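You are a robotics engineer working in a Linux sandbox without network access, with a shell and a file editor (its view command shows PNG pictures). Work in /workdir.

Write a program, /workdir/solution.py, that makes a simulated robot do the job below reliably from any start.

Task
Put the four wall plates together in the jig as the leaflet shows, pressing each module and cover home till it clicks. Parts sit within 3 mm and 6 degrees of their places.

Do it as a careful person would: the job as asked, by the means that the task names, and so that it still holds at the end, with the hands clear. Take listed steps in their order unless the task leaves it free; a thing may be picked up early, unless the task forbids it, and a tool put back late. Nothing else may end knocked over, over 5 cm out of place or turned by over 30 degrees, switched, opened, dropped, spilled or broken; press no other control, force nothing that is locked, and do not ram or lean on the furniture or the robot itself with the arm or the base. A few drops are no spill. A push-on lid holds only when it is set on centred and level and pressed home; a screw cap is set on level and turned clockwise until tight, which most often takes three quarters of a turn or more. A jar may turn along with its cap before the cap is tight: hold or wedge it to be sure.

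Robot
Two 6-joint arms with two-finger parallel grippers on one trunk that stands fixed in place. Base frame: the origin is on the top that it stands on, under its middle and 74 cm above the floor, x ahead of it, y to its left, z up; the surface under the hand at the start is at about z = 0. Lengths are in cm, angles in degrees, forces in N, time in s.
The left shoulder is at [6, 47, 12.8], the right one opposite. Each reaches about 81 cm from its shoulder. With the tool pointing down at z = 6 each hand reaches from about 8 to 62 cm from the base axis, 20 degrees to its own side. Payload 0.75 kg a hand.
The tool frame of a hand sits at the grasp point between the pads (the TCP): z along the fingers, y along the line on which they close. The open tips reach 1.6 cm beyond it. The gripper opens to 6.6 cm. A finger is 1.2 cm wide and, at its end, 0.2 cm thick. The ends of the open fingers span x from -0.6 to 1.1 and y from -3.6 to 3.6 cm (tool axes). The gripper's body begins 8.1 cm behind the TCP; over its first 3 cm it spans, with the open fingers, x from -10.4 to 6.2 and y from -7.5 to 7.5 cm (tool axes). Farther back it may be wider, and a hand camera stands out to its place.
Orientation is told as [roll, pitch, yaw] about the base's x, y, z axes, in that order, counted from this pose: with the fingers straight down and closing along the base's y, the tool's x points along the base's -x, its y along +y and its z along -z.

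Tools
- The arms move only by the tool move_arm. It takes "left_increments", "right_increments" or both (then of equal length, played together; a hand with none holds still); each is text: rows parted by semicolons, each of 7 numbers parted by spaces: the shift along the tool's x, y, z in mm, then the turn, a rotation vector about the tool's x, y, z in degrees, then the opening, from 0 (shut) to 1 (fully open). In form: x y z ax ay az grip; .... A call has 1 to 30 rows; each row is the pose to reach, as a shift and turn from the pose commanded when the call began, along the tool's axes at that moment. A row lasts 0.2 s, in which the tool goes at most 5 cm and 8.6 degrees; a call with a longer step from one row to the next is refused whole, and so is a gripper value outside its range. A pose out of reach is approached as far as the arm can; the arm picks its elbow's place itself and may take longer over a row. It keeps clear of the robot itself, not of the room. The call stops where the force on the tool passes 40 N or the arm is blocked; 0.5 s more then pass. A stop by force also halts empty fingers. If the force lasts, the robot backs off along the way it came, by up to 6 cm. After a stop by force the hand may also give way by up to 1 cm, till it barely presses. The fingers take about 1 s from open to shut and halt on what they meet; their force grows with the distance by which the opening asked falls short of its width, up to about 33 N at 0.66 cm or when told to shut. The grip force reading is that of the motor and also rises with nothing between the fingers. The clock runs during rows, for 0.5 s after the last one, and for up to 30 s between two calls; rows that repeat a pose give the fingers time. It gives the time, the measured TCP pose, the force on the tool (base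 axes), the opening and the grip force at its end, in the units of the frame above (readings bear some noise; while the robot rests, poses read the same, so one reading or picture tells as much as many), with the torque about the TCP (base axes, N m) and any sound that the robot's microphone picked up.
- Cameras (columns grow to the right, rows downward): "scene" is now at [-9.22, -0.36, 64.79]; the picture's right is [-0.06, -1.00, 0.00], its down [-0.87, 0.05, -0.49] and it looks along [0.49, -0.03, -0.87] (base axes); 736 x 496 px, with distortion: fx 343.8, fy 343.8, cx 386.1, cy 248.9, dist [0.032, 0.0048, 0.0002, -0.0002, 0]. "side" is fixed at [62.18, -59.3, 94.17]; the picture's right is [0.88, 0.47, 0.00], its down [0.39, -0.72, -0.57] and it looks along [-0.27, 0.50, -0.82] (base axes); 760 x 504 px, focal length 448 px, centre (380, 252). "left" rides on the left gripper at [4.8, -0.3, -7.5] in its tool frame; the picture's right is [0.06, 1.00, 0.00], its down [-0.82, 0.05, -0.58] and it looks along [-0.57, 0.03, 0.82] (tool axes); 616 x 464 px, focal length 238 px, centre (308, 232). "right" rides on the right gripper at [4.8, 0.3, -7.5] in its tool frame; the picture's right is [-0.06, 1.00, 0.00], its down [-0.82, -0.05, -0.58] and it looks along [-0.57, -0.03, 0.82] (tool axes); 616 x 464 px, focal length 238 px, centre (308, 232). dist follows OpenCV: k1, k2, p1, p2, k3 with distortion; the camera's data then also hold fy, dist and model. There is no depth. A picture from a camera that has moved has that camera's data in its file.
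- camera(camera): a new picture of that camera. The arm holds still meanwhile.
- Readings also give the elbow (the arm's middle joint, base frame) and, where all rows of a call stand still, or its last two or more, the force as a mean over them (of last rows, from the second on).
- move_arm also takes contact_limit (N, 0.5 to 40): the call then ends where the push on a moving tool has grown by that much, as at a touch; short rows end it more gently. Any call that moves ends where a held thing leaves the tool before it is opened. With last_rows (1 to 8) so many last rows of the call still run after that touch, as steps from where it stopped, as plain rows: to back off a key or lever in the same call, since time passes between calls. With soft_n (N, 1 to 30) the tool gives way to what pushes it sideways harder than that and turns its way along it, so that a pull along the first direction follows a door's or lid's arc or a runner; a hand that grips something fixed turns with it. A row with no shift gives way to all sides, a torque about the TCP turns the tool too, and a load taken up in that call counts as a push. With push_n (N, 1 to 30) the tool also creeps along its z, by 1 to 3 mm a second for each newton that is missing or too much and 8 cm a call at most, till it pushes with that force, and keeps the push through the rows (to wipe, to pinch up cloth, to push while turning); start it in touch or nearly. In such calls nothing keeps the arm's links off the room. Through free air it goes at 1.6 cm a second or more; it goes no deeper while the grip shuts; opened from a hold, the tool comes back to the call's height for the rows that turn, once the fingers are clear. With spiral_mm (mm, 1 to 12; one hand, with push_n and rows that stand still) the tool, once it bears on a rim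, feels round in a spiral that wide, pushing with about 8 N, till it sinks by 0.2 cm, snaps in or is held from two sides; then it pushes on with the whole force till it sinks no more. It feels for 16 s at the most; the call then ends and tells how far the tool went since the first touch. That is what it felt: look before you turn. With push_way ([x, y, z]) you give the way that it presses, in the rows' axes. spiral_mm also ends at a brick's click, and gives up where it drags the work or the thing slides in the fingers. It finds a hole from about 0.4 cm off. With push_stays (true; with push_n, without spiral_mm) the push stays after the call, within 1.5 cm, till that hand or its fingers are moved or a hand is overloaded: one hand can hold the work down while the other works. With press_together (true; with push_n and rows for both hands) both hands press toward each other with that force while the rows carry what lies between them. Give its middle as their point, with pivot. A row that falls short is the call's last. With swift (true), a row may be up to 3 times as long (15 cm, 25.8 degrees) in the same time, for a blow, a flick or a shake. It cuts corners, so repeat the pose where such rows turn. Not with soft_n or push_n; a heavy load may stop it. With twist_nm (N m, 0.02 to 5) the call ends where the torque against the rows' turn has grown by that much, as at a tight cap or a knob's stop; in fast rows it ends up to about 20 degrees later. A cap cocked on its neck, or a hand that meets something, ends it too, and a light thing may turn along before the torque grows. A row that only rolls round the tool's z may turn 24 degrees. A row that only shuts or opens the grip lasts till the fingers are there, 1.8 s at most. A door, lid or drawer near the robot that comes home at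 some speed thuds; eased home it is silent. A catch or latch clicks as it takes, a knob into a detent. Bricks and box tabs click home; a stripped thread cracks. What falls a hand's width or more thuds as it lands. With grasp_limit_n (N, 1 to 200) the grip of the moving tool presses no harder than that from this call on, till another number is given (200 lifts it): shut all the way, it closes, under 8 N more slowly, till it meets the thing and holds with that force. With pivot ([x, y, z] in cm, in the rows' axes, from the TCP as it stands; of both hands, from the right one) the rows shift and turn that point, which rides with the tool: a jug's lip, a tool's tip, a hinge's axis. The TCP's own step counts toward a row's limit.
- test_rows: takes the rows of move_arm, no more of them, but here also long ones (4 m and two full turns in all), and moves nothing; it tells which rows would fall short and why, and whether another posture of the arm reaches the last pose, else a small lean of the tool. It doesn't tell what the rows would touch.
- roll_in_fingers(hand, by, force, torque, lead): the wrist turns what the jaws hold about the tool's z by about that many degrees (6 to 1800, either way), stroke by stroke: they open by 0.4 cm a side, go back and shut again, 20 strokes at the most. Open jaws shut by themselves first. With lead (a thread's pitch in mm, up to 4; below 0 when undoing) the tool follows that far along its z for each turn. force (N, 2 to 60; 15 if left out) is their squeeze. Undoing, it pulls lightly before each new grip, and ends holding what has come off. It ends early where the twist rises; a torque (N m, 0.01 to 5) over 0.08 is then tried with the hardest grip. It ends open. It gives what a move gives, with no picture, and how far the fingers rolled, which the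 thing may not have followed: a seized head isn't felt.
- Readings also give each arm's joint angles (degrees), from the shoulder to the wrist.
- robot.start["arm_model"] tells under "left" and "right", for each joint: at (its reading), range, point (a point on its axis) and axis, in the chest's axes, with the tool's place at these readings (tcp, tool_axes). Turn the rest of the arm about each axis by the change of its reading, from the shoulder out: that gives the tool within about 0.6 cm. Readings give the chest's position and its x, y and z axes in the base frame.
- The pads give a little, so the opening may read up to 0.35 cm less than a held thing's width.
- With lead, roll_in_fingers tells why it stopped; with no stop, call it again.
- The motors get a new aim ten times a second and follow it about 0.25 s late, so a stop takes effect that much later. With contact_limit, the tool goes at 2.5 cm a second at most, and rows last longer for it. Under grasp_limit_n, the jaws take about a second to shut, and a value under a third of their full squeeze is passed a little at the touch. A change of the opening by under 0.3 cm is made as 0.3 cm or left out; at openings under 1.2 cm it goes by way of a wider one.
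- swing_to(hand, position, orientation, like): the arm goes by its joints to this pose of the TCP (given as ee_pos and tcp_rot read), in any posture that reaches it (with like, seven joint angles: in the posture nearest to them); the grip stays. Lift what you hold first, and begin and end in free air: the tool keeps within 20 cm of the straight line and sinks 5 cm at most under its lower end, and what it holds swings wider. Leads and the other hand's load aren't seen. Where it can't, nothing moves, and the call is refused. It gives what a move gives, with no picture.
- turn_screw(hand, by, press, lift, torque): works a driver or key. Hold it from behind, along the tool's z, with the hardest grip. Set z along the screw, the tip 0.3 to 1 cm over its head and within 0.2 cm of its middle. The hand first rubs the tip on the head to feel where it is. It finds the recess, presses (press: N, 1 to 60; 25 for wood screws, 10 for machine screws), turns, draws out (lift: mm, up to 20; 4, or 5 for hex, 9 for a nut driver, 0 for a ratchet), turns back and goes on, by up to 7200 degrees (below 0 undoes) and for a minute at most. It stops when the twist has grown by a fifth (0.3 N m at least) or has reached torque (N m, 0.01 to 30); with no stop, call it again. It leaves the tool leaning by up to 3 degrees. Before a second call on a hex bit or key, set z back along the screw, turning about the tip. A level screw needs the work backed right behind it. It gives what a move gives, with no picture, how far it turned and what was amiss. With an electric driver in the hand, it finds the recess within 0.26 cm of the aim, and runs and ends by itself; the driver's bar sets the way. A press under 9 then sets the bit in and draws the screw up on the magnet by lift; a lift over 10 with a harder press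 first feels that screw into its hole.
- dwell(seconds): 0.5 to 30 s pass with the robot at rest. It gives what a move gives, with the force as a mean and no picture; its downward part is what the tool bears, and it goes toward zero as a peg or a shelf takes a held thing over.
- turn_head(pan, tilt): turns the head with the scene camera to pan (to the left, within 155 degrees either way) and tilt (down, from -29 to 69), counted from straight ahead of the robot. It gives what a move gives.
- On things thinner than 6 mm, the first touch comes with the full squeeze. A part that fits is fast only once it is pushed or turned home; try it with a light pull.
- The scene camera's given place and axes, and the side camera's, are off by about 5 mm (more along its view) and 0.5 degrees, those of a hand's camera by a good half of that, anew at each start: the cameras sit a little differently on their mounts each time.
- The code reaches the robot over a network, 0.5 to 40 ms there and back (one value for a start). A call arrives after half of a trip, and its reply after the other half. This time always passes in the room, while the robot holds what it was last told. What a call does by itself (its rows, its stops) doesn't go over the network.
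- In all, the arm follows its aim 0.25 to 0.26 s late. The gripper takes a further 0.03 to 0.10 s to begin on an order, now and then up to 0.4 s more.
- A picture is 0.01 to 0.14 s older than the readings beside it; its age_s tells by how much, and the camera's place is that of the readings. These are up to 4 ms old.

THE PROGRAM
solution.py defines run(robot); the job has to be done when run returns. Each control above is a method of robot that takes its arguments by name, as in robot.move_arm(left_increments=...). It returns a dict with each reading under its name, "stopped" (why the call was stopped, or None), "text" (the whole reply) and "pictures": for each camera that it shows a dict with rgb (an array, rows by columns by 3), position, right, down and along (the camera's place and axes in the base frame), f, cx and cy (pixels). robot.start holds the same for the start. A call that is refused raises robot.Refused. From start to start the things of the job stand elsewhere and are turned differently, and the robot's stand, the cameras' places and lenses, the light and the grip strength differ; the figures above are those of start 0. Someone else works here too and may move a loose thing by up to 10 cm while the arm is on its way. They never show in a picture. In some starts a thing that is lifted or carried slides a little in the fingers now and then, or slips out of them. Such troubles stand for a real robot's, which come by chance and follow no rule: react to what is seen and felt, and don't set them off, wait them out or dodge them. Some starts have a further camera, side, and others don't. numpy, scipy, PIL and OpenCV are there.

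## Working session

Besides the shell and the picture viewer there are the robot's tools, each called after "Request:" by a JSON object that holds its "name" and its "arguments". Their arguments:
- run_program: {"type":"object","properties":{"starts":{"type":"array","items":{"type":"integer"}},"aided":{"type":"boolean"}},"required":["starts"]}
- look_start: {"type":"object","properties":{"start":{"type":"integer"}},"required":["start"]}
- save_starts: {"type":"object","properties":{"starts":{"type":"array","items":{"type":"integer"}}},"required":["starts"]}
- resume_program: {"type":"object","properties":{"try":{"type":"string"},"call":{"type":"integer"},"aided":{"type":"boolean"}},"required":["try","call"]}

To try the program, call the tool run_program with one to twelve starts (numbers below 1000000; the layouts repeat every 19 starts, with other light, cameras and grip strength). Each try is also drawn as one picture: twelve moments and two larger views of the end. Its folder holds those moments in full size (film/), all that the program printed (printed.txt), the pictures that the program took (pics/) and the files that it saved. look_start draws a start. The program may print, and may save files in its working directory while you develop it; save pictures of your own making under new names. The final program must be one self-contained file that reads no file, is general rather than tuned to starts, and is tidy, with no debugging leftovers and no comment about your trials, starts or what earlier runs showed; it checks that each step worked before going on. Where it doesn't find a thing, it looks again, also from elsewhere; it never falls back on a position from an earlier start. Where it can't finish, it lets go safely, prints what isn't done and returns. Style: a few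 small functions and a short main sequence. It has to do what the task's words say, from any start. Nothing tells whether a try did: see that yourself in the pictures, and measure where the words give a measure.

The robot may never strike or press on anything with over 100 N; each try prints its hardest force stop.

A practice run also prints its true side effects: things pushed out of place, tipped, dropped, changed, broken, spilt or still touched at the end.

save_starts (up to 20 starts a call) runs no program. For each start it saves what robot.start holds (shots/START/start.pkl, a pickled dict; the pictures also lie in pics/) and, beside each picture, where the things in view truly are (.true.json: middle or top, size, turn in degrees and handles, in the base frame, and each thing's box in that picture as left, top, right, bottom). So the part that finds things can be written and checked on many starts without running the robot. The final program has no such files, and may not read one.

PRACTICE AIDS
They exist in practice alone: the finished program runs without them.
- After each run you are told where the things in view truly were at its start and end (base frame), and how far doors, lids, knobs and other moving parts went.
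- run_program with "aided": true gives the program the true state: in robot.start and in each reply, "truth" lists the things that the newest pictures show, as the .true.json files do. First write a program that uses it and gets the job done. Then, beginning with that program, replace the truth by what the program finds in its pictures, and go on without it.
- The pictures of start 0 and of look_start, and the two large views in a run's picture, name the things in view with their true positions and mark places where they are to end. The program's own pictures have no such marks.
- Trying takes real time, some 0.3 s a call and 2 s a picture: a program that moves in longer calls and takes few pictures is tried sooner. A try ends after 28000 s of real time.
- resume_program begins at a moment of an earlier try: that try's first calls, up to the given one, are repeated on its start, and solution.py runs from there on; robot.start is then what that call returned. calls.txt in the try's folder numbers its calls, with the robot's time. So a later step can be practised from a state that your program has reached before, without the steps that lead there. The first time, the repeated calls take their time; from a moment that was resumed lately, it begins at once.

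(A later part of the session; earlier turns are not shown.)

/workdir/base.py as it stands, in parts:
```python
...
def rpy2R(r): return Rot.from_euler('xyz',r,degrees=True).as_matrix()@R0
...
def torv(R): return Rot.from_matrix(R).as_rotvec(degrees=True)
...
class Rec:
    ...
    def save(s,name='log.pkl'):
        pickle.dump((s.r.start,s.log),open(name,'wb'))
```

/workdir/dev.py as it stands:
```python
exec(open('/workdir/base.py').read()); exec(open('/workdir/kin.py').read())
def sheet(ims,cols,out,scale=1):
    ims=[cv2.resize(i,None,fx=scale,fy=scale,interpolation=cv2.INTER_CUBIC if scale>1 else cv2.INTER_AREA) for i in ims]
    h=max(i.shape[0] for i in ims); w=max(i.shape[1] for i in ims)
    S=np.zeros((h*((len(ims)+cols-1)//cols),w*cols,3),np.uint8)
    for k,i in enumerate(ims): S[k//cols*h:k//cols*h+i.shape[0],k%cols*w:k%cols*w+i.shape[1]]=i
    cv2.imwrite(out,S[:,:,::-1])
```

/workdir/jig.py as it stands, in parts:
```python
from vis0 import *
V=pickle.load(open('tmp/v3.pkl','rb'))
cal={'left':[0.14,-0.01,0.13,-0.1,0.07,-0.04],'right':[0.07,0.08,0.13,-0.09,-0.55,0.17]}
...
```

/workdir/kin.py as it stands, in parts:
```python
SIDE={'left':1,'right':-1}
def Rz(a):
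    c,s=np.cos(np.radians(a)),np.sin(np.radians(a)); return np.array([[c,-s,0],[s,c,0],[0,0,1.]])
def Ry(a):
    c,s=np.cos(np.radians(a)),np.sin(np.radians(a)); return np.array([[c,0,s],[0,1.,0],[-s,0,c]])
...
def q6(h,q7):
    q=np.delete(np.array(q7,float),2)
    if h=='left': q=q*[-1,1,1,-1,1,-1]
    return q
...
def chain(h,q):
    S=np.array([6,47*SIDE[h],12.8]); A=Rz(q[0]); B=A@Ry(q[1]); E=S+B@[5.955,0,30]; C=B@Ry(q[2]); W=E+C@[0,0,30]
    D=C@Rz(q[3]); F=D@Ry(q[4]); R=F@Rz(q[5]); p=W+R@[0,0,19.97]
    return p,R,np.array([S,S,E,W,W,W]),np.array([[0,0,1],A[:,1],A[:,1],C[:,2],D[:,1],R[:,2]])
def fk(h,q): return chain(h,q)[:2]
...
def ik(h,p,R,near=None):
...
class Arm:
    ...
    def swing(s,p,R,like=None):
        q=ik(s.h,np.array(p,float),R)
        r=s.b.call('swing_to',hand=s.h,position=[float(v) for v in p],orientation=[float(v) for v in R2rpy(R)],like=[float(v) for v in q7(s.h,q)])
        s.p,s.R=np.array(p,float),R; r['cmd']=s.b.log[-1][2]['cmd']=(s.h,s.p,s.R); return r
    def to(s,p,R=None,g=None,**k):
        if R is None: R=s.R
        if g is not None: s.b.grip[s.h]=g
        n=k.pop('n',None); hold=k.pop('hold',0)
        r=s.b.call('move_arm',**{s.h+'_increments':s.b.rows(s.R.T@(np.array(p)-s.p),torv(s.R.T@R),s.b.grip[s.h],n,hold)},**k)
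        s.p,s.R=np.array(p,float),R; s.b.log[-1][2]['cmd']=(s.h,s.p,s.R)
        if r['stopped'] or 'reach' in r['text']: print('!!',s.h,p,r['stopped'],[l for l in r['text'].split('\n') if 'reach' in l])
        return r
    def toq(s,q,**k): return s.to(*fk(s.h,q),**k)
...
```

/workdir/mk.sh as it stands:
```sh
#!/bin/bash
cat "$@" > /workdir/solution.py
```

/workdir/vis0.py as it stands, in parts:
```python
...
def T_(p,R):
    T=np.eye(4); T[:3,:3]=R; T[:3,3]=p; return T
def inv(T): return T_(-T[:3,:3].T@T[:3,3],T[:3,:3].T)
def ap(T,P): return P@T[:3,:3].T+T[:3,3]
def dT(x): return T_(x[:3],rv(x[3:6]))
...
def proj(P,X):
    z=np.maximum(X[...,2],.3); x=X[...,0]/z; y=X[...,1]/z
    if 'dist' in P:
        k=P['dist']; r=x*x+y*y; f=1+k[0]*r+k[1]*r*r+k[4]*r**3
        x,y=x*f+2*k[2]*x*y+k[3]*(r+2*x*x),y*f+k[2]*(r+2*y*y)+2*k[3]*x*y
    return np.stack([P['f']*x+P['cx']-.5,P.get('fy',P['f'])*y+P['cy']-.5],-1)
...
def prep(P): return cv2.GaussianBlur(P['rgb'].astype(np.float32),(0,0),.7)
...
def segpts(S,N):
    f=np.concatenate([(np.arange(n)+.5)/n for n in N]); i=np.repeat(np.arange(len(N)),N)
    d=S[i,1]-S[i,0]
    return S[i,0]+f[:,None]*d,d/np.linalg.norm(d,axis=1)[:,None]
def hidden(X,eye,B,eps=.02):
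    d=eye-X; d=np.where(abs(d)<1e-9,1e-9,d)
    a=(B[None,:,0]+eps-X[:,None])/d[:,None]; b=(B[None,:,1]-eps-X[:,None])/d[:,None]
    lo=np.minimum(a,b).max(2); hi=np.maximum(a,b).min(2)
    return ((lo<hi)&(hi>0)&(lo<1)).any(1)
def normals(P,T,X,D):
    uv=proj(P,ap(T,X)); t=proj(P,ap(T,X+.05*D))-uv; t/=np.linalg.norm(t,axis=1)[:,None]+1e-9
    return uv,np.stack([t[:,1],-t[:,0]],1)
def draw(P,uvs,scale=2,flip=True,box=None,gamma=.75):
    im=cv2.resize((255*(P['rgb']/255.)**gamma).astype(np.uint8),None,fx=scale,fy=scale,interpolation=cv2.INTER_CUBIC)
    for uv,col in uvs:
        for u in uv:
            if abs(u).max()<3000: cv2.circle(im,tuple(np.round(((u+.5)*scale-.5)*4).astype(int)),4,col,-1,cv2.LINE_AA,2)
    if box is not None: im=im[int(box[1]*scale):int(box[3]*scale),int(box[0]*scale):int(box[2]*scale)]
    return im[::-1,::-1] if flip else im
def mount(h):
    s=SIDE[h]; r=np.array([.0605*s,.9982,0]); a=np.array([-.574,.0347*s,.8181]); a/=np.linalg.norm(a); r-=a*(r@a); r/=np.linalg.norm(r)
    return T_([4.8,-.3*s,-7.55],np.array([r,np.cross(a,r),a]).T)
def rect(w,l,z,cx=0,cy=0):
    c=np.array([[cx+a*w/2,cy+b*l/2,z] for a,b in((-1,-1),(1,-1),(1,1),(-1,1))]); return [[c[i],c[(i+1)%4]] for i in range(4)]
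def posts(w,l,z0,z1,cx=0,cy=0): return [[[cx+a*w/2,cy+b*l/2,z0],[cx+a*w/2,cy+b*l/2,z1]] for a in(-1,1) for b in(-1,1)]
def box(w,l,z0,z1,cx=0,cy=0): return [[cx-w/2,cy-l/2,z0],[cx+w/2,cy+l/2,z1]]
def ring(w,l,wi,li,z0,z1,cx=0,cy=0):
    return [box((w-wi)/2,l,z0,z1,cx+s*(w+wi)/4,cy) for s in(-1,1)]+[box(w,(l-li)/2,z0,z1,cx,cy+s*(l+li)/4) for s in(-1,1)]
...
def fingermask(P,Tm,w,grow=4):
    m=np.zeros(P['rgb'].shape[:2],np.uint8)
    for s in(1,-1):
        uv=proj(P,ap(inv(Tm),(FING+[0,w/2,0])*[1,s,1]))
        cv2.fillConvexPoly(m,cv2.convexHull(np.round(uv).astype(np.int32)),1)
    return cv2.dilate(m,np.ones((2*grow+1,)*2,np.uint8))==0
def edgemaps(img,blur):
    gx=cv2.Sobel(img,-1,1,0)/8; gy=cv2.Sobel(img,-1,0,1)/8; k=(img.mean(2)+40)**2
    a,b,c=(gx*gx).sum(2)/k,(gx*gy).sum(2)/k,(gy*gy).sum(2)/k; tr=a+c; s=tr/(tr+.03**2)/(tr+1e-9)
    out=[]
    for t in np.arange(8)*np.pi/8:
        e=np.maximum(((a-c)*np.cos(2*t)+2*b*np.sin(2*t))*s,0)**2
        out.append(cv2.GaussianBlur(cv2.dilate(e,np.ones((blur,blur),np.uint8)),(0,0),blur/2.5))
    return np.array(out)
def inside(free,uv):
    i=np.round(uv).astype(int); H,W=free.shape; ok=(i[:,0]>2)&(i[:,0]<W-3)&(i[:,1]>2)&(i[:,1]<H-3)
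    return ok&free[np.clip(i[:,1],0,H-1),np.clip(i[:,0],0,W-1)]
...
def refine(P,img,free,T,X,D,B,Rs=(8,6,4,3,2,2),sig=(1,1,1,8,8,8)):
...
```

View /workdir/tmp/a.png

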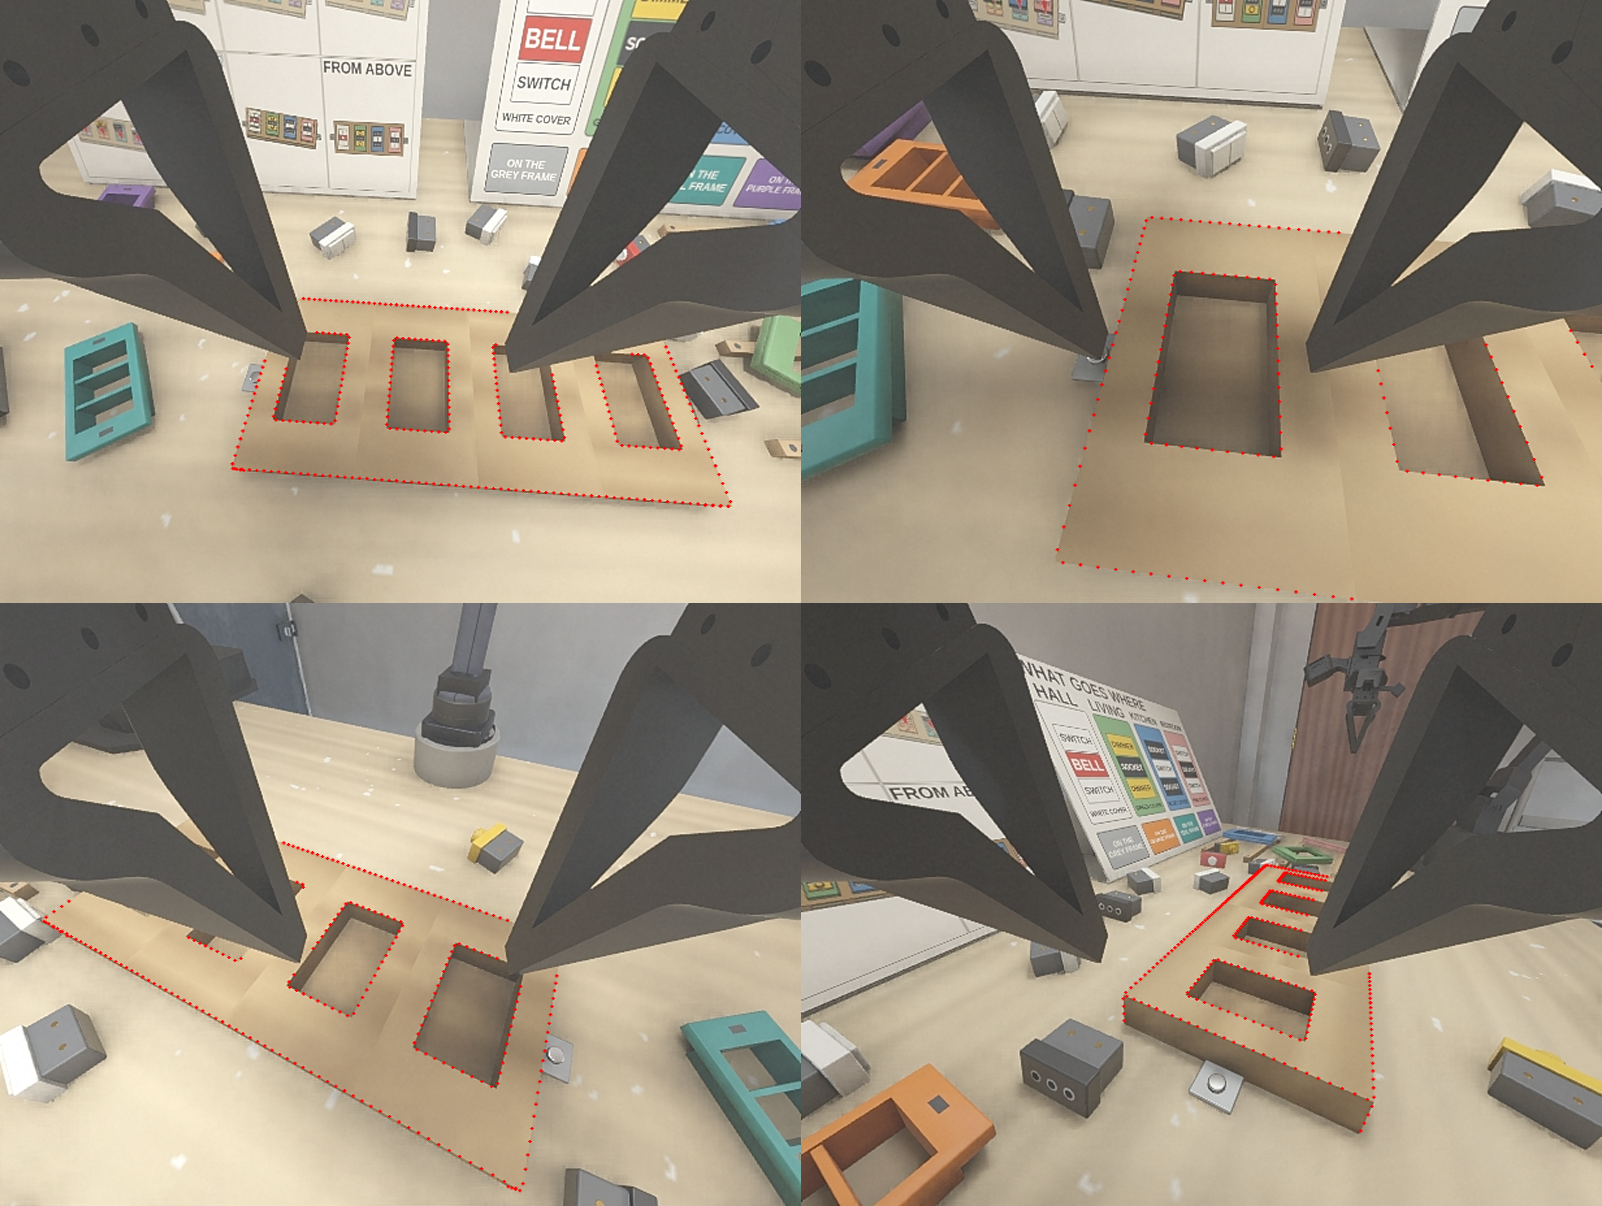

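```bash
cd /workdir; cat > armfit.py <<'E'
from vis0 import *
O=pickle.load(open('tmp/jigposes.pkl','rb'))
def qread(h,r):
    q=q6(h,r[h+'_joint angles']); T=T_(r[h+'_ee_pos'],rpy2R(r[h+'_tcp_rot']))
    return q,T
def grav(h,q):
    p,R,P,A=chain(h,q); W=P[3]; E=P[2]; S=P[0]
    ms=[(.8,(S+E)/2,2),(.75,(E+W)/2,3),(.15,W+R[:,2]*5,5),(.6,p-R@[1,0,10],6)]
    t=np.zeros(6)
    for m,c,n in ms:
        for j in range(n): t[j]+=A[j]@np.cross(c-P[j],[0,0,-9.81*m])/100
    return t
for mode in range(4):
    def res(p,show=False):
        Tj=T_([p[0],p[1],2.4],Rz(p[2])); out=[]
        for h,r,T in O:
            k=0 if h=='left' else 1; q,Tr=qread(h,r); d=p[4+6*k:10+6*k].copy()
            if mode>=1: d=d+grav(h,q)*p[16:22]
            if mode>=3: d=d+np.tanh(grav(h,q)/.03)*p[34:40]
            Tm=Tr@inv(T_(*fk(h,q)))@T_(*fk(h,q+d))
            if mode>=2: Tm=Tm@dT(p[22+6*k:28+6*k])
            T=T.copy(); T[:3,3]*=p[3]; To=Tj@T
            e=np.r_[To[:3,3]-Tm[:3,3],torv(To[:3,:3]@Tm[:3,:3].T)]
            if show: print(h,q,e,grav(h,q))
            out.append(e/[.05,.05,.05,.15,.15,.15])
        return np.r_[np.concatenate(out),p[4:16]/2,p[16:22]/3,p[22:34]/np.tile([.2,.2,.2,.5,.5,.5],2),p[34:40]/1]
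    p=np.zeros(40); p[0]=30; p[3]=1
    r=least_squares(res,p,loss='soft_l1'); p=r.x
    e=r.fun[:6*len(O)].reshape(-1,6)*[.05,.05,.05,.15,.15,.15]
    print(mode,'jig',p[:3],'scale %.4f'%p[3],'off',p[4:16],'flex',p[16:22],'tool',p[22:34],'play',p[34:],'rms',e.std(0))
res(p,1)
E
python3 armfit.py
```

```text
0 jig [30.39 -1.71 -0.07] scale 1.0217 off [ 1.42 -0.31  0.16 -3.52 -0.78  0.93 -1.07 -0.26  0.2   1.07 -0.01 -4.23] flex [0. 0. 0. 0. 0. 0.] tool [0. 0. 0. 0. 0. 0. 0. 0. 0. 0. 0. 0.] play [0. 0. 0. 0. 0. 0.] rms [0.06 0.37 0.04 0.32 0.27 0.42]
1 jig [29.97 -1.69 -0.17] scale 1.0219 off [ 1.01 -0.95 -1.13 -3.53 -1.07  0.66 -0.61 -0.91 -1.06  1.05 -0.35 -3.69] flex [ 0.    0.03  0.63  1.06 -1.03  0.47] tool [0. 0. 0. 0. 0. 0. 0. 0. 0. 0. 0. 0.] play [0. 0. 0. 0. 0. 0.] rms [0.05 0.36 0.05 0.3  0.26 0.34]
2 jig [30.08 -1.71 -0.29] scale 1.0190 off [ 1.01 -0.65 -0.87 -3.3  -0.93  0.64 -0.58 -0.81 -0.61  0.8  -0.18 -3.36] flex [-0.    0.02  0.43  0.75 -0.49  0.5 ] tool [-0.02  0.03  0.02  0.31  0.3   0.04 -0.05  0.    0.09 -0.23  0.36 -0.11] play [0. 0. 0. 0. 0. 0.] rms [0.04 0.36 0.03 0.17 0.1  0.27]
3 jig [30.08 -1.71 -0.27] scale 1.0194 off [ 1.01 -0.46 -0.54 -3.3  -0.91  0.57 -0.58 -0.6  -0.29  0.8  -0.16 -3.28] flex [-0.    0.03  0.39  1.35 -0.27  0.24] tool [-0.01  0.03  0.04  0.31  0.33  0.03 -0.04  0.01  0.1  -0.24  0.39 -0.11] play [ 0.   -0.27 -0.21 -0.09 -0.03  2.06] rms [0.04 0.36 0.03 0.17 0.09 0.25]
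left [-58.2  22.5  85.1  -0.1  73.8 -57.9] [-0.03  0.1   0.01  0.07  0.01 -0.01] [ 0.    6.34  3.17 -0.05  0.02  0.  ]
left [-58.5  23.2  82.2   0.1  77.  -58.2] [-0.   -0.03 -0.    0.01  0.02  0.03] [ 0.    6.42  3.2  -0.05  0.    0.  ]
left [-63.8  25.   62.   -0.1  94.4 -63.5] [-0.02 -0.01 -0.06 -0.02 -0.14  0.05] [ 0.    6.69  3.32 -0.05  0.01  0.  ]
left [-55.9  20.1  95.8  -0.   66.1 -55.9] [ 0.03 -0.03  0.05  0.09  0.07  0.05] [ 0.    5.95  2.99 -0.04  0.01  0.  ]
left [-61.1  31.   77.   -0.1  73.3 -60.7] [-0.03  0.11 -0.06  0.01 -0.02 -0.02] [ 0.    6.99  3.16 -0.05  0.01  0.  ]
left [-54.2  13.6  95.2  -0.   72.9   5.6] [ 0.03 -0.07 -0.01 -0.03  0.08  0.09] [ 0.    5.57  3.17  0.01  0.04 -0.  ]
left [-55.2  15.4  91.8  -0.   74.2  64. ] [-0.    0.07  0.03 -0.09  0.    0.13] [ 0.    5.73  3.17  0.05  0.01 -0.  ]
left [-54.7  25.8  72.    0.1  83.8 105.3] [-0.03  0.07  0.02 -0.24 -0.02  0.13] [ 0.    6.68  3.25  0.06 -0.03 -0.  ]
left [ -61.5   23.4   79.6   -0.    78.4 -111.3] [ 0.02  0.01  0.03 -0.09  0.02 -0.3 ] [ 0.    6.43  3.19 -0.05 -0.04  0.  ]
left [ -61.6   23.5   79.5   -0.    78.3 -151.2] [-0.02 -0.01  0.    0.    0.07 -0.27] [ 0.    6.41  3.16 -0.03 -0.07  0.  ]
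left [-52.2  29.4  69.8 -19.6  97.6 -52.4] [-0.01 -0.01 -0.02 -0.05 -0.02  0.26] [ 0.    6.83  3.12  0.17 -0.15  0.  ]
left [-68.6  10.4 107.5  27.1  57.4 -82.1] [ 0.01 -0.02  0.01  0.14  0.1  -0.06] [ 0.    5.13  3.03 -0.27  0.03  0.  ]
left [-40.8  -9.2 128.6 -23.5  37.3  44.9] [ 0.08  0.03  0.08 -0.01  0.22 -0.03] [ 0.    3.41  3.21  0.16  0.26 -0.  ]
left [ -39.   -11.3  148.5 -117.8   19.8  132.7] [-0.03 -1.85 -0.02  0.61  0.03 -0.69] [ 0.    2.77  2.78  0.14 -0.38  0.  ]
left [-48.2   3.9 107.5  -0.   69.5  11.9] [ 0.09  0.08 -0.02 -0.37 -0.02 -0.02] [ 0.    4.62  3.13  0.01  0.05 -0.  ]
right [58.3 22.6 84.9  0.  73.9 58.1] [ 0.03 -0.17 -0.   -0.05  0.07  0.  ] [ 0.    6.35  3.17  0.05  0.01 -0.  ]
right [58.2 23.1 82.6  0.1 77.  58. ] [ 0.02  0.02 -0.01 -0.   -0.06 -0.07] [ 0.    6.4   3.19  0.05  0.   -0.  ]
right [63.8 24.9 62.3  0.1 94.  63.6] [-0.   -0.03  0.04  0.13 -0.19 -0.13] [ 0.    6.68  3.32  0.05  0.01 -0.  ]
right [55.7 20.1 95.7  0.1 65.8 55.8] [-0.02  0.02 -0.03 -0.04  0.11  0.02] [ 0.    5.96  3.    0.04  0.01 -0.  ]
right [60.7 30.9 77.5  0.1 73.  60.4] [-0.03 -0.05 -0.02  0.02 -0.04  0.06] [ 0.    6.98  3.15  0.05  0.01 -0.  ]
right [64.2 45.6 51.3  0.1 84.6 64.1] [-0.1  -0.08 -0.01  0.15 -0.09 -0.01] [ 0.    8.07  3.3   0.05  0.01 -0.  ]
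right [  54.7   25.7   72.3   -0.1   83.5 -105.2] [-0.04 -0.05 -0.04  0.17  0.04 -0.37] [ 0.    6.67  3.25 -0.06 -0.03  0.  ]
right [ 61.5  23.3  79.9   0.1  78.  111.1] [-0.   -0.01  0.03 -0.06  0.08  0.23] [ 0.    6.42  3.19  0.05 -0.04 -0.  ]
right [ 61.7  23.4  79.7   0.   78.3 151.3] [0.02 0.08 0.03 0.   0.24 0.34] [ 0.    6.4   3.16  0.03 -0.07 -0.  ]
right [52.3 29.3 70.  19.5 97.5 52.5] [ 0.01  0.05 -0.01 -0.02  0.01 -0.14] [ 0.    6.82  3.11 -0.17 -0.15 -0.  ]
right [ 68.5  10.7 107.1 -27.   57.5  82.1] [0.05 0.06 0.04 0.05 0.12 0.  ] [ 0.    5.16  3.03  0.27  0.03 -0.  ]
right [  39.3  -11.4  148.3  117.9   19.2 -132.7] [ 0.02 -0.    0.01 -0.29  0.08  0.77] [ 0.    2.78  2.79 -0.14 -0.38 -0.  ]
```

```bash
cd /workdir; cat > parts.py <<'E'
from vis0 import *
import sys
V=pickle.load(open('tmp/v3.pkl','rb'))+pickle.load(open('tmp/v2.pkl','rb'))
cal={'left':[0.14,-0.01,0.13,-0.1,0.07,-0.04],'right':[0.07,0.08,0.13,-0.09,-0.55,0.17]}
off={'left':[1.01,-0.95,-1.13,-3.53,-1.07,0.66],'right':[-0.61,-0.91,-1.06,1.05,-0.35,-3.69]}; flex=np.array([0,.03,.63,1.06,-1.03,.47])
exec(open('armfit.py').read().split('for mode')[0].split("'rb'))")[1])
def frame(g):
    w,l,tf,bw,bl,sw,sl,dv,dz=g; H=2.; p=(sl+dv)/3
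    S=rect(l,w,H)+rect(l,w,H-tf)+posts(l,w,H-tf,H)+rect(sl,sw,H)+rect(bl,bw,0)+posts(bl,bw,0,H-tf)+rect(sl,sw,0)
    B=ring(l,w,sl,sw,H-tf,H)+ring(bl,bw,sl,sw,0,H-tf)
    for s in(-1,1):
        B+=[box(dv,sw,0,H-dz,s*p/2)]
        for e in(-1,1): S+=[[[s*p/2+e*dv/2,-sw/2,H-dz],[s*p/2+e*dv/2,sw/2,H-dz]]]
    return np.array(S,float),np.array(B)
def module(g):
    w,d,bw,bd,bh,H=g
    return np.array(rect(d,w,H)+rect(d,w,bh)+posts(d,w,bh,H)+rect(bd,bw,0)+posts(bd,bw,0,bh),float),np.array([box(d,w,bh,H),box(bd,bw,0,bh)])
def cover(g):
    w,l,sw,sl,t,H=g
    return np.array(rect(l,w,H)+rect(l,w,0)+posts(l,w,0,H)+rect(sl,sw,H)+rect(sl,sw,H-t),float),np.array(ring(l,w,sl,sw,H-t,H)+ring(l,w,l-.6,w-.6,0,H))
kinds={'frame':(frame,[5.2,9.8,.6,4.4,7.2,3.8,6.5,.3,.05]),'module':(module,[4.2,2.2,3.7,1.85,2.1,3.05]),'plate':(cover,[6,11,4.4,6.9,.5,1.2])}
truth=V[0]['truth']
for kind in sys.argv[1:]:
    model,g=kinds[kind]; g=np.array(g,float); S,B=model(g); N=np.maximum(2,(np.linalg.norm(S[:,1]-S[:,0],axis=1)/.2).astype(int)); O=[]
    X,D=segpts(S,N)
    for vi,v in enumerate(V):
        h=v['cam']
        if h not in SIDE: continue
        P=v['pic']; q,Tr=qread(h,v['read']); Tm=mount(h)@dT(np.array(cal[h])); Tc=Tr@inv(T_(*fk(h,q)))@T_(*fk(h,q+off[h]+grav(h,q)*flex))@Tm
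        img=prep(P); free=fingermask(P,Tm,v['read'][h+'_width']); E=None
        for t in truth:
            if not t['name'].endswith(kind): continue
            if kind=='module': T=T_(t['centre'],Rz(t['yaw']-90)@Ry(85))@T_([0,0,-t['size'][2]/2],np.eye(3))
            else: T=T_(t['centre'],Rz(t['yaw']+90))@T_([0,0,-t['size'][2]/2],np.eye(3))
            T0=inv(Tc)@T; uv,n=normals(P,T0,X,D); dist=np.linalg.norm(T0[:3,3])
            if T0[2,3]<3 or dist>22 or inside(free,uv).mean()<.75: continue
            if E is None: E=edgemaps(img,3)
            vis=~hidden(X,inv(T0)[:3,3],B); uv,n=uv[vis],n[vis]; ok=inside(free,uv); uv,n=uv[ok],n[ok]
            s=np.stack(np.meshgrid(*[np.arange(-16,17)]*2),-1).reshape(-1,2)
            b=np.round(np.arctan2(n[:,1],n[:,0])/np.pi*8).astype(int)%8; i=np.round(uv).astype(int)[None]+s[:,None]
            s=s[E[b[None],np.clip(i[...,1],0,463),np.clip(i[...,0],0,615)].sum(1).argmax()]
            T1=T_([s[0]*T0[2,3]/P['f'],s[1]*T0[2,3]/P['f'],0],np.eye(3))@T0
            O.append(dict(P=P,img=img,free=free,T=T1,Tc=Tc,Tw=T,name=t['name'],dist=dist))
    for rnd in range(5):
        S,B=model(g); X,D=segpts(S,N)
        for o in O: o['T'],o['M']=refine(o['P'],o['img'],o['free'],o['T'],X,D,B,(4,3,3,2) if rnd<2 else (2,2),sig=(.05,.05,.05,.5,.5,.5))
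        good=[o for o in O if np.median(abs(o['M'][4]))<(.8 if rnd<2 else .45)]; n=len(g); g0=np.array(kinds[kind][1])
        def res(p):
            X,_=segpts(model(p[:n])[0],N); out=[(p[:n]-g0)/np.r_[1,.001,np.ones(n-2)] if kind!='module' else (p[:n]-g0)/np.r_[.001,np.ones(n-1)]]
            for k,o in enumerate(good):
                ok,m,nn,w,_=o['M']; out.append(((proj(o['P'],ap(o['T']@dT(p[n+6*k:n+6+6*k]),X[ok]))-m)*nn).sum(1)*w)
            return np.concatenate(out)
        r=least_squares(res,np.r_[g,np.zeros(6*len(good))],loss='cauchy',f_scale=.5,max_nfev=5); g=r.x[:n]
        for k,o in enumerate(good): o['T']=o['T']@dT(r.x[n+6*k:n+6+6*k])
        print(kind,np.round(g,3).tolist(),len(good),len(O),np.median(abs(r.fun)))
    O.sort(key=lambda o:o['dist']); ims=[]
    for o in O[:12]:
        Tw=o['Tc']@o['T']; print(o['name'],'%.1f'%o['dist'],'%.2f'%np.median(abs(o['M'][4])),Tw[:3,3]-o['Tw'][:3,3],torv(Tw[:3,:3]@o['Tw'][:3,:3].T),'range ratio %.3f'%(np.linalg.norm(o['T'][:3,3])/o['dist']))
        uv=proj(o['P'],ap(o['T'],X[o['M'][0]])); a=np.maximum(uv.min(0)-8,0); b=uv.max(0)+8
        ims.append(draw(o['P'],[(uv,(255,0,0))],min(420/(b-a).max(),6),True,(*a,*b)))
    sheet(ims[:8],4,f'tmp/{kind}.png')
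E
time python3 parts.py frame module plate; python3 -c "
import cv2,numpy as np
a=[cv2.imread(f'/workdir/tmp/{k}.png') for k in('frame','module','plate')]; w=max(i.shape[1] for i in a)
cv2.imwrite('/workdir/tmp/a.png',np.vstack([np.pad(i,((0,0),(0,w-i.shape[1]),(0,0))) for i in a]))"
```

```text
frame [5.151, 9.8, 0.603, 4.4, 7.2, 3.96, 6.626, 0.266, 0.075] 3 3 0.25753908284254806
frame [5.177, 9.8, 0.691, 4.4, 7.2, 3.897, 6.628, 0.276, 0.084] 3 3 0.13348656884618398
frame [5.17, 9.8, 0.753, 4.4, 7.2, 3.891, 6.63, 0.278, 0.094] 3 3 0.11564535007432909
frame [5.169, 9.8, 0.758, 4.4, 7.2, 3.891, 6.63, 0.278, 0.096] 3 3 0.1128398303918692
frame [5.169, 9.8, 0.759, 4.4, 7.2, 3.891, 6.63, 0.277, 0.097] 3 3 0.11376443135475722
teal module frame 13.3 0.18 [ 0.2  -0.34  0.01] [-0.77 -0.97  0.25] range ratio 1.011
teal module frame 13.7 0.11 [ 0.16 -0.28  0.05] [-0.24 -0.16  0.41] range ratio 0.996
teal module frame 20.1 0.10 [ 0.06 -0.21 -0.08] [-0.45  0.07  0.35] range ratio 1.005
module [4.2, 2.13, 3.785, 1.829, 2.114, 3.08] 15 15 0.17085750295182683
module [4.2, 2.153, 3.787, 1.834, 2.108, 3.077] 15 15 0.15038169325051035
module [4.2, 2.154, 3.788, 1.834, 2.108, 3.077] 15 15 0.14783179455586637
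module [4.2, 2.153, 3.788, 1.834, 2.108, 3.077] 15 15 0.1478766871999051
module [4.2, 2.153, 3.789, 1.834, 2.109, 3.077] 15 15 0.14722718853261624
red bell module 14.4 0.17 [-0.16 -0.27 -0.17] [-1.19  0.74 -0.71] range ratio 1.008
white switch module 17.0 0.25 [-0.12 -0.1  -0.25] [-0.41  1.53 -0.09] range ratio 1.007
black socket module 18.0 0.16 [ 0.36 -0.26 -0.04] [-0.75 -0.23  1.12] range ratio 1.022
yellow dimmer module 18.9 0.22 [ 0.09 -0.23 -0.34] [-0.22 -0.59  0.08] range ratio 1.015
yellow dimmer module 18.9 0.20 [ 0.08 -0.22 -0.33] [0.3  0.18 0.14] range ratio 1.015
yellow dimmer module 18.9 0.17 [ 0.05 -0.22 -0.33] [-0.17  0.31  0.13] range ratio 1.015
black socket module 19.9 0.23 [ 0.09 -0.06 -0.15] [-1.24  0.53  0.63] range ratio 1.009
black socket module 20.0 0.12 [ 0.3  -0.18 -0.28] [ 0.   -0.01  0.16] range ratio 1.022
black socket module 20.1 0.23 [ 0.14 -0.02 -0.16] [-0.62  0.54  0.23] range ratio 1.010
white switch module 20.1 0.09 [ 0.34 -0.34 -0.17] [-0.27 -0.56 -0.31] range ratio 1.016
white switch module 20.5 0.11 [ 0.22 -0.4  -0.04] [-0.04 -0.21 -0.41] range ratio 1.014
white switch module 20.6 0.10 [ 0.25 -0.31 -0.17] [-0.15 -0.18 -0.35] range ratio 1.018
plate [6.06, 11.0, 4.466, 7.043, 0.448, 1.001] 2 2 0.25183660988031775
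plate [6.07, 11.0, 4.418, 7.095, 0.389, 0.091] 2 2 0.23399641690046974
plate [6.067, 11.0, 4.41, 7.1, 0.362, 0.008] 2 2 0.22618928851362735
plate [6.07, 11.0, 4.409, 7.096, 0.344, 0.008] 2 2 0.20376934125969412
plate [6.069, 11.0, 4.408, 7.094, 0.341, 0.007] 2 2 0.19529938972425107
green cover plate 13.6 0.30 [-0.17 -0.11  1.13] [ 0.99 -9.9   0.52] range ratio 0.921
green cover plate 20.6 0.16 [-0.22 -0.21  0.89] [  1.04 -10.36   0.51] range ratio 0.956
real	0m5.974s
user	0m7.926s
sys	0m0.623s
```

View /workdir/tmp/a.png

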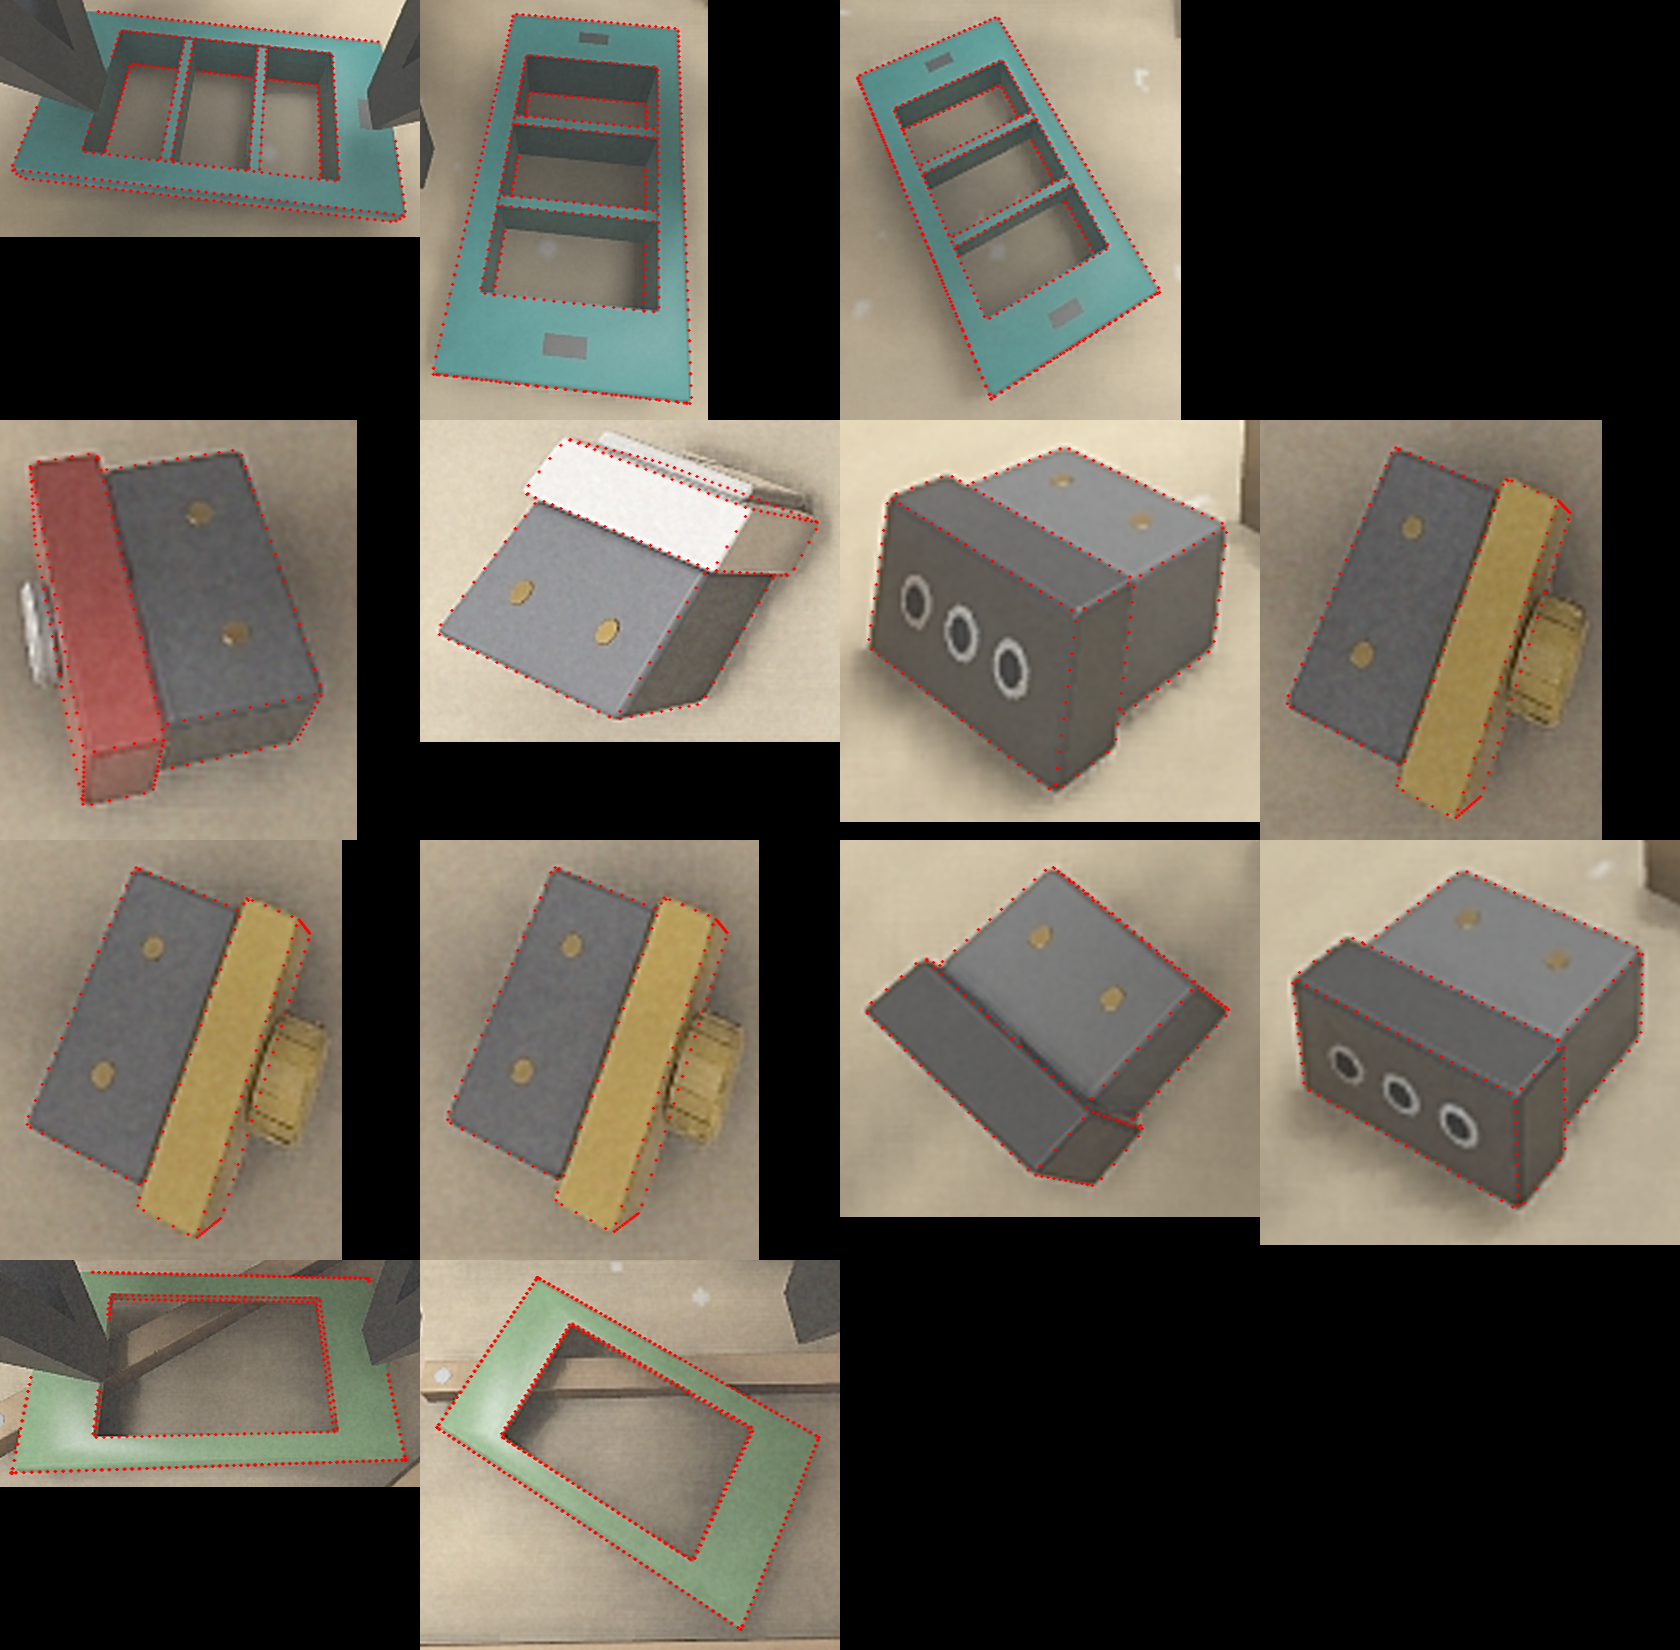

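```bash
cd /workdir; cat > e3.py <<'E'
def run(robot):
    b=Rec(robot); D=rpy2R([0,0,0]); rng=np.random.default_rng(0)
    A={h:Arm(b,h) for h in SIDE}; L,Rr=A['left'],A['right']
    def show(tag,a,r):
        qc=ik(a.h,a.p,a.R); print(tag,'t',r['t'],'p-cmd',np.array(r[a.h+'_ee_pos'])-a.p,'q-qc',a.q()-qc,'F',r[a.h+'_wrist_force'],r['stopped'],'dt %.1f'%b.dt, time.strftime('%X'))
    try:
        show('swing',Rr,Rr.swing([30,-45,22],D)); show('swing',L,L.swing([30,10,12],D))
        for i in range(3): show('swing same',L,L.swing([30,10,12],D))
        show('swing near',L,L.swing([30,10,10],D))
        q0=ik('left',L.p,L.R); L.toq(q0-[.1,.7,.5,0,0,0])
        for i in range(8): show('zero',L,L.to(L.p))
        for i in range(3): show('zero10',L,L.to(L.p,hold=10))
        for i in range(10): show('w+.1',L,L.toq(ik('left',L.p,L.R)+[.1,0,0,0,0,0]))
        for i in range(10): show('w-.1',L,L.toq(ik('left',L.p,L.R)-[.1,0,0,0,0,0]))
        for i in range(3):
            L.to([30,10,14]); show('down fast',L,L.to([30,10,11],n=1))
        for i in range(3):
            L.to([30,10,14]); show('down slow',L,L.to([30,10,11],n=10))
        L.to([25,10,8],g=0,hold=5)
        for z in (6,5,4,3,2,1,0,-1,-2,0,2,4,6): show('press z=%d'%z,L,L.to([25,10,z],hold=2))
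        r=L.to([25,10,2],contact_limit=4); show('contact',L,r); print(r['text'])
        L.p=np.array(r['left_ee_pos']); show('up 3 from read',L,L.to(L.p+[0,0,3])); L.swing([25,10,7],D)
        L.to([25,10,5]); r=L.to(L.p,hold=14,push_n=20); show('push20',L,r); print(r['text'])
        show('zero',L,L.to(L.p)); show('up 3',L,L.to(L.p+[0,0,3])); L.swing([25,10,10],D)
    finally: b.save()
E
./mk.sh base.py kin.py e3.py
```

```text
(no output)
```

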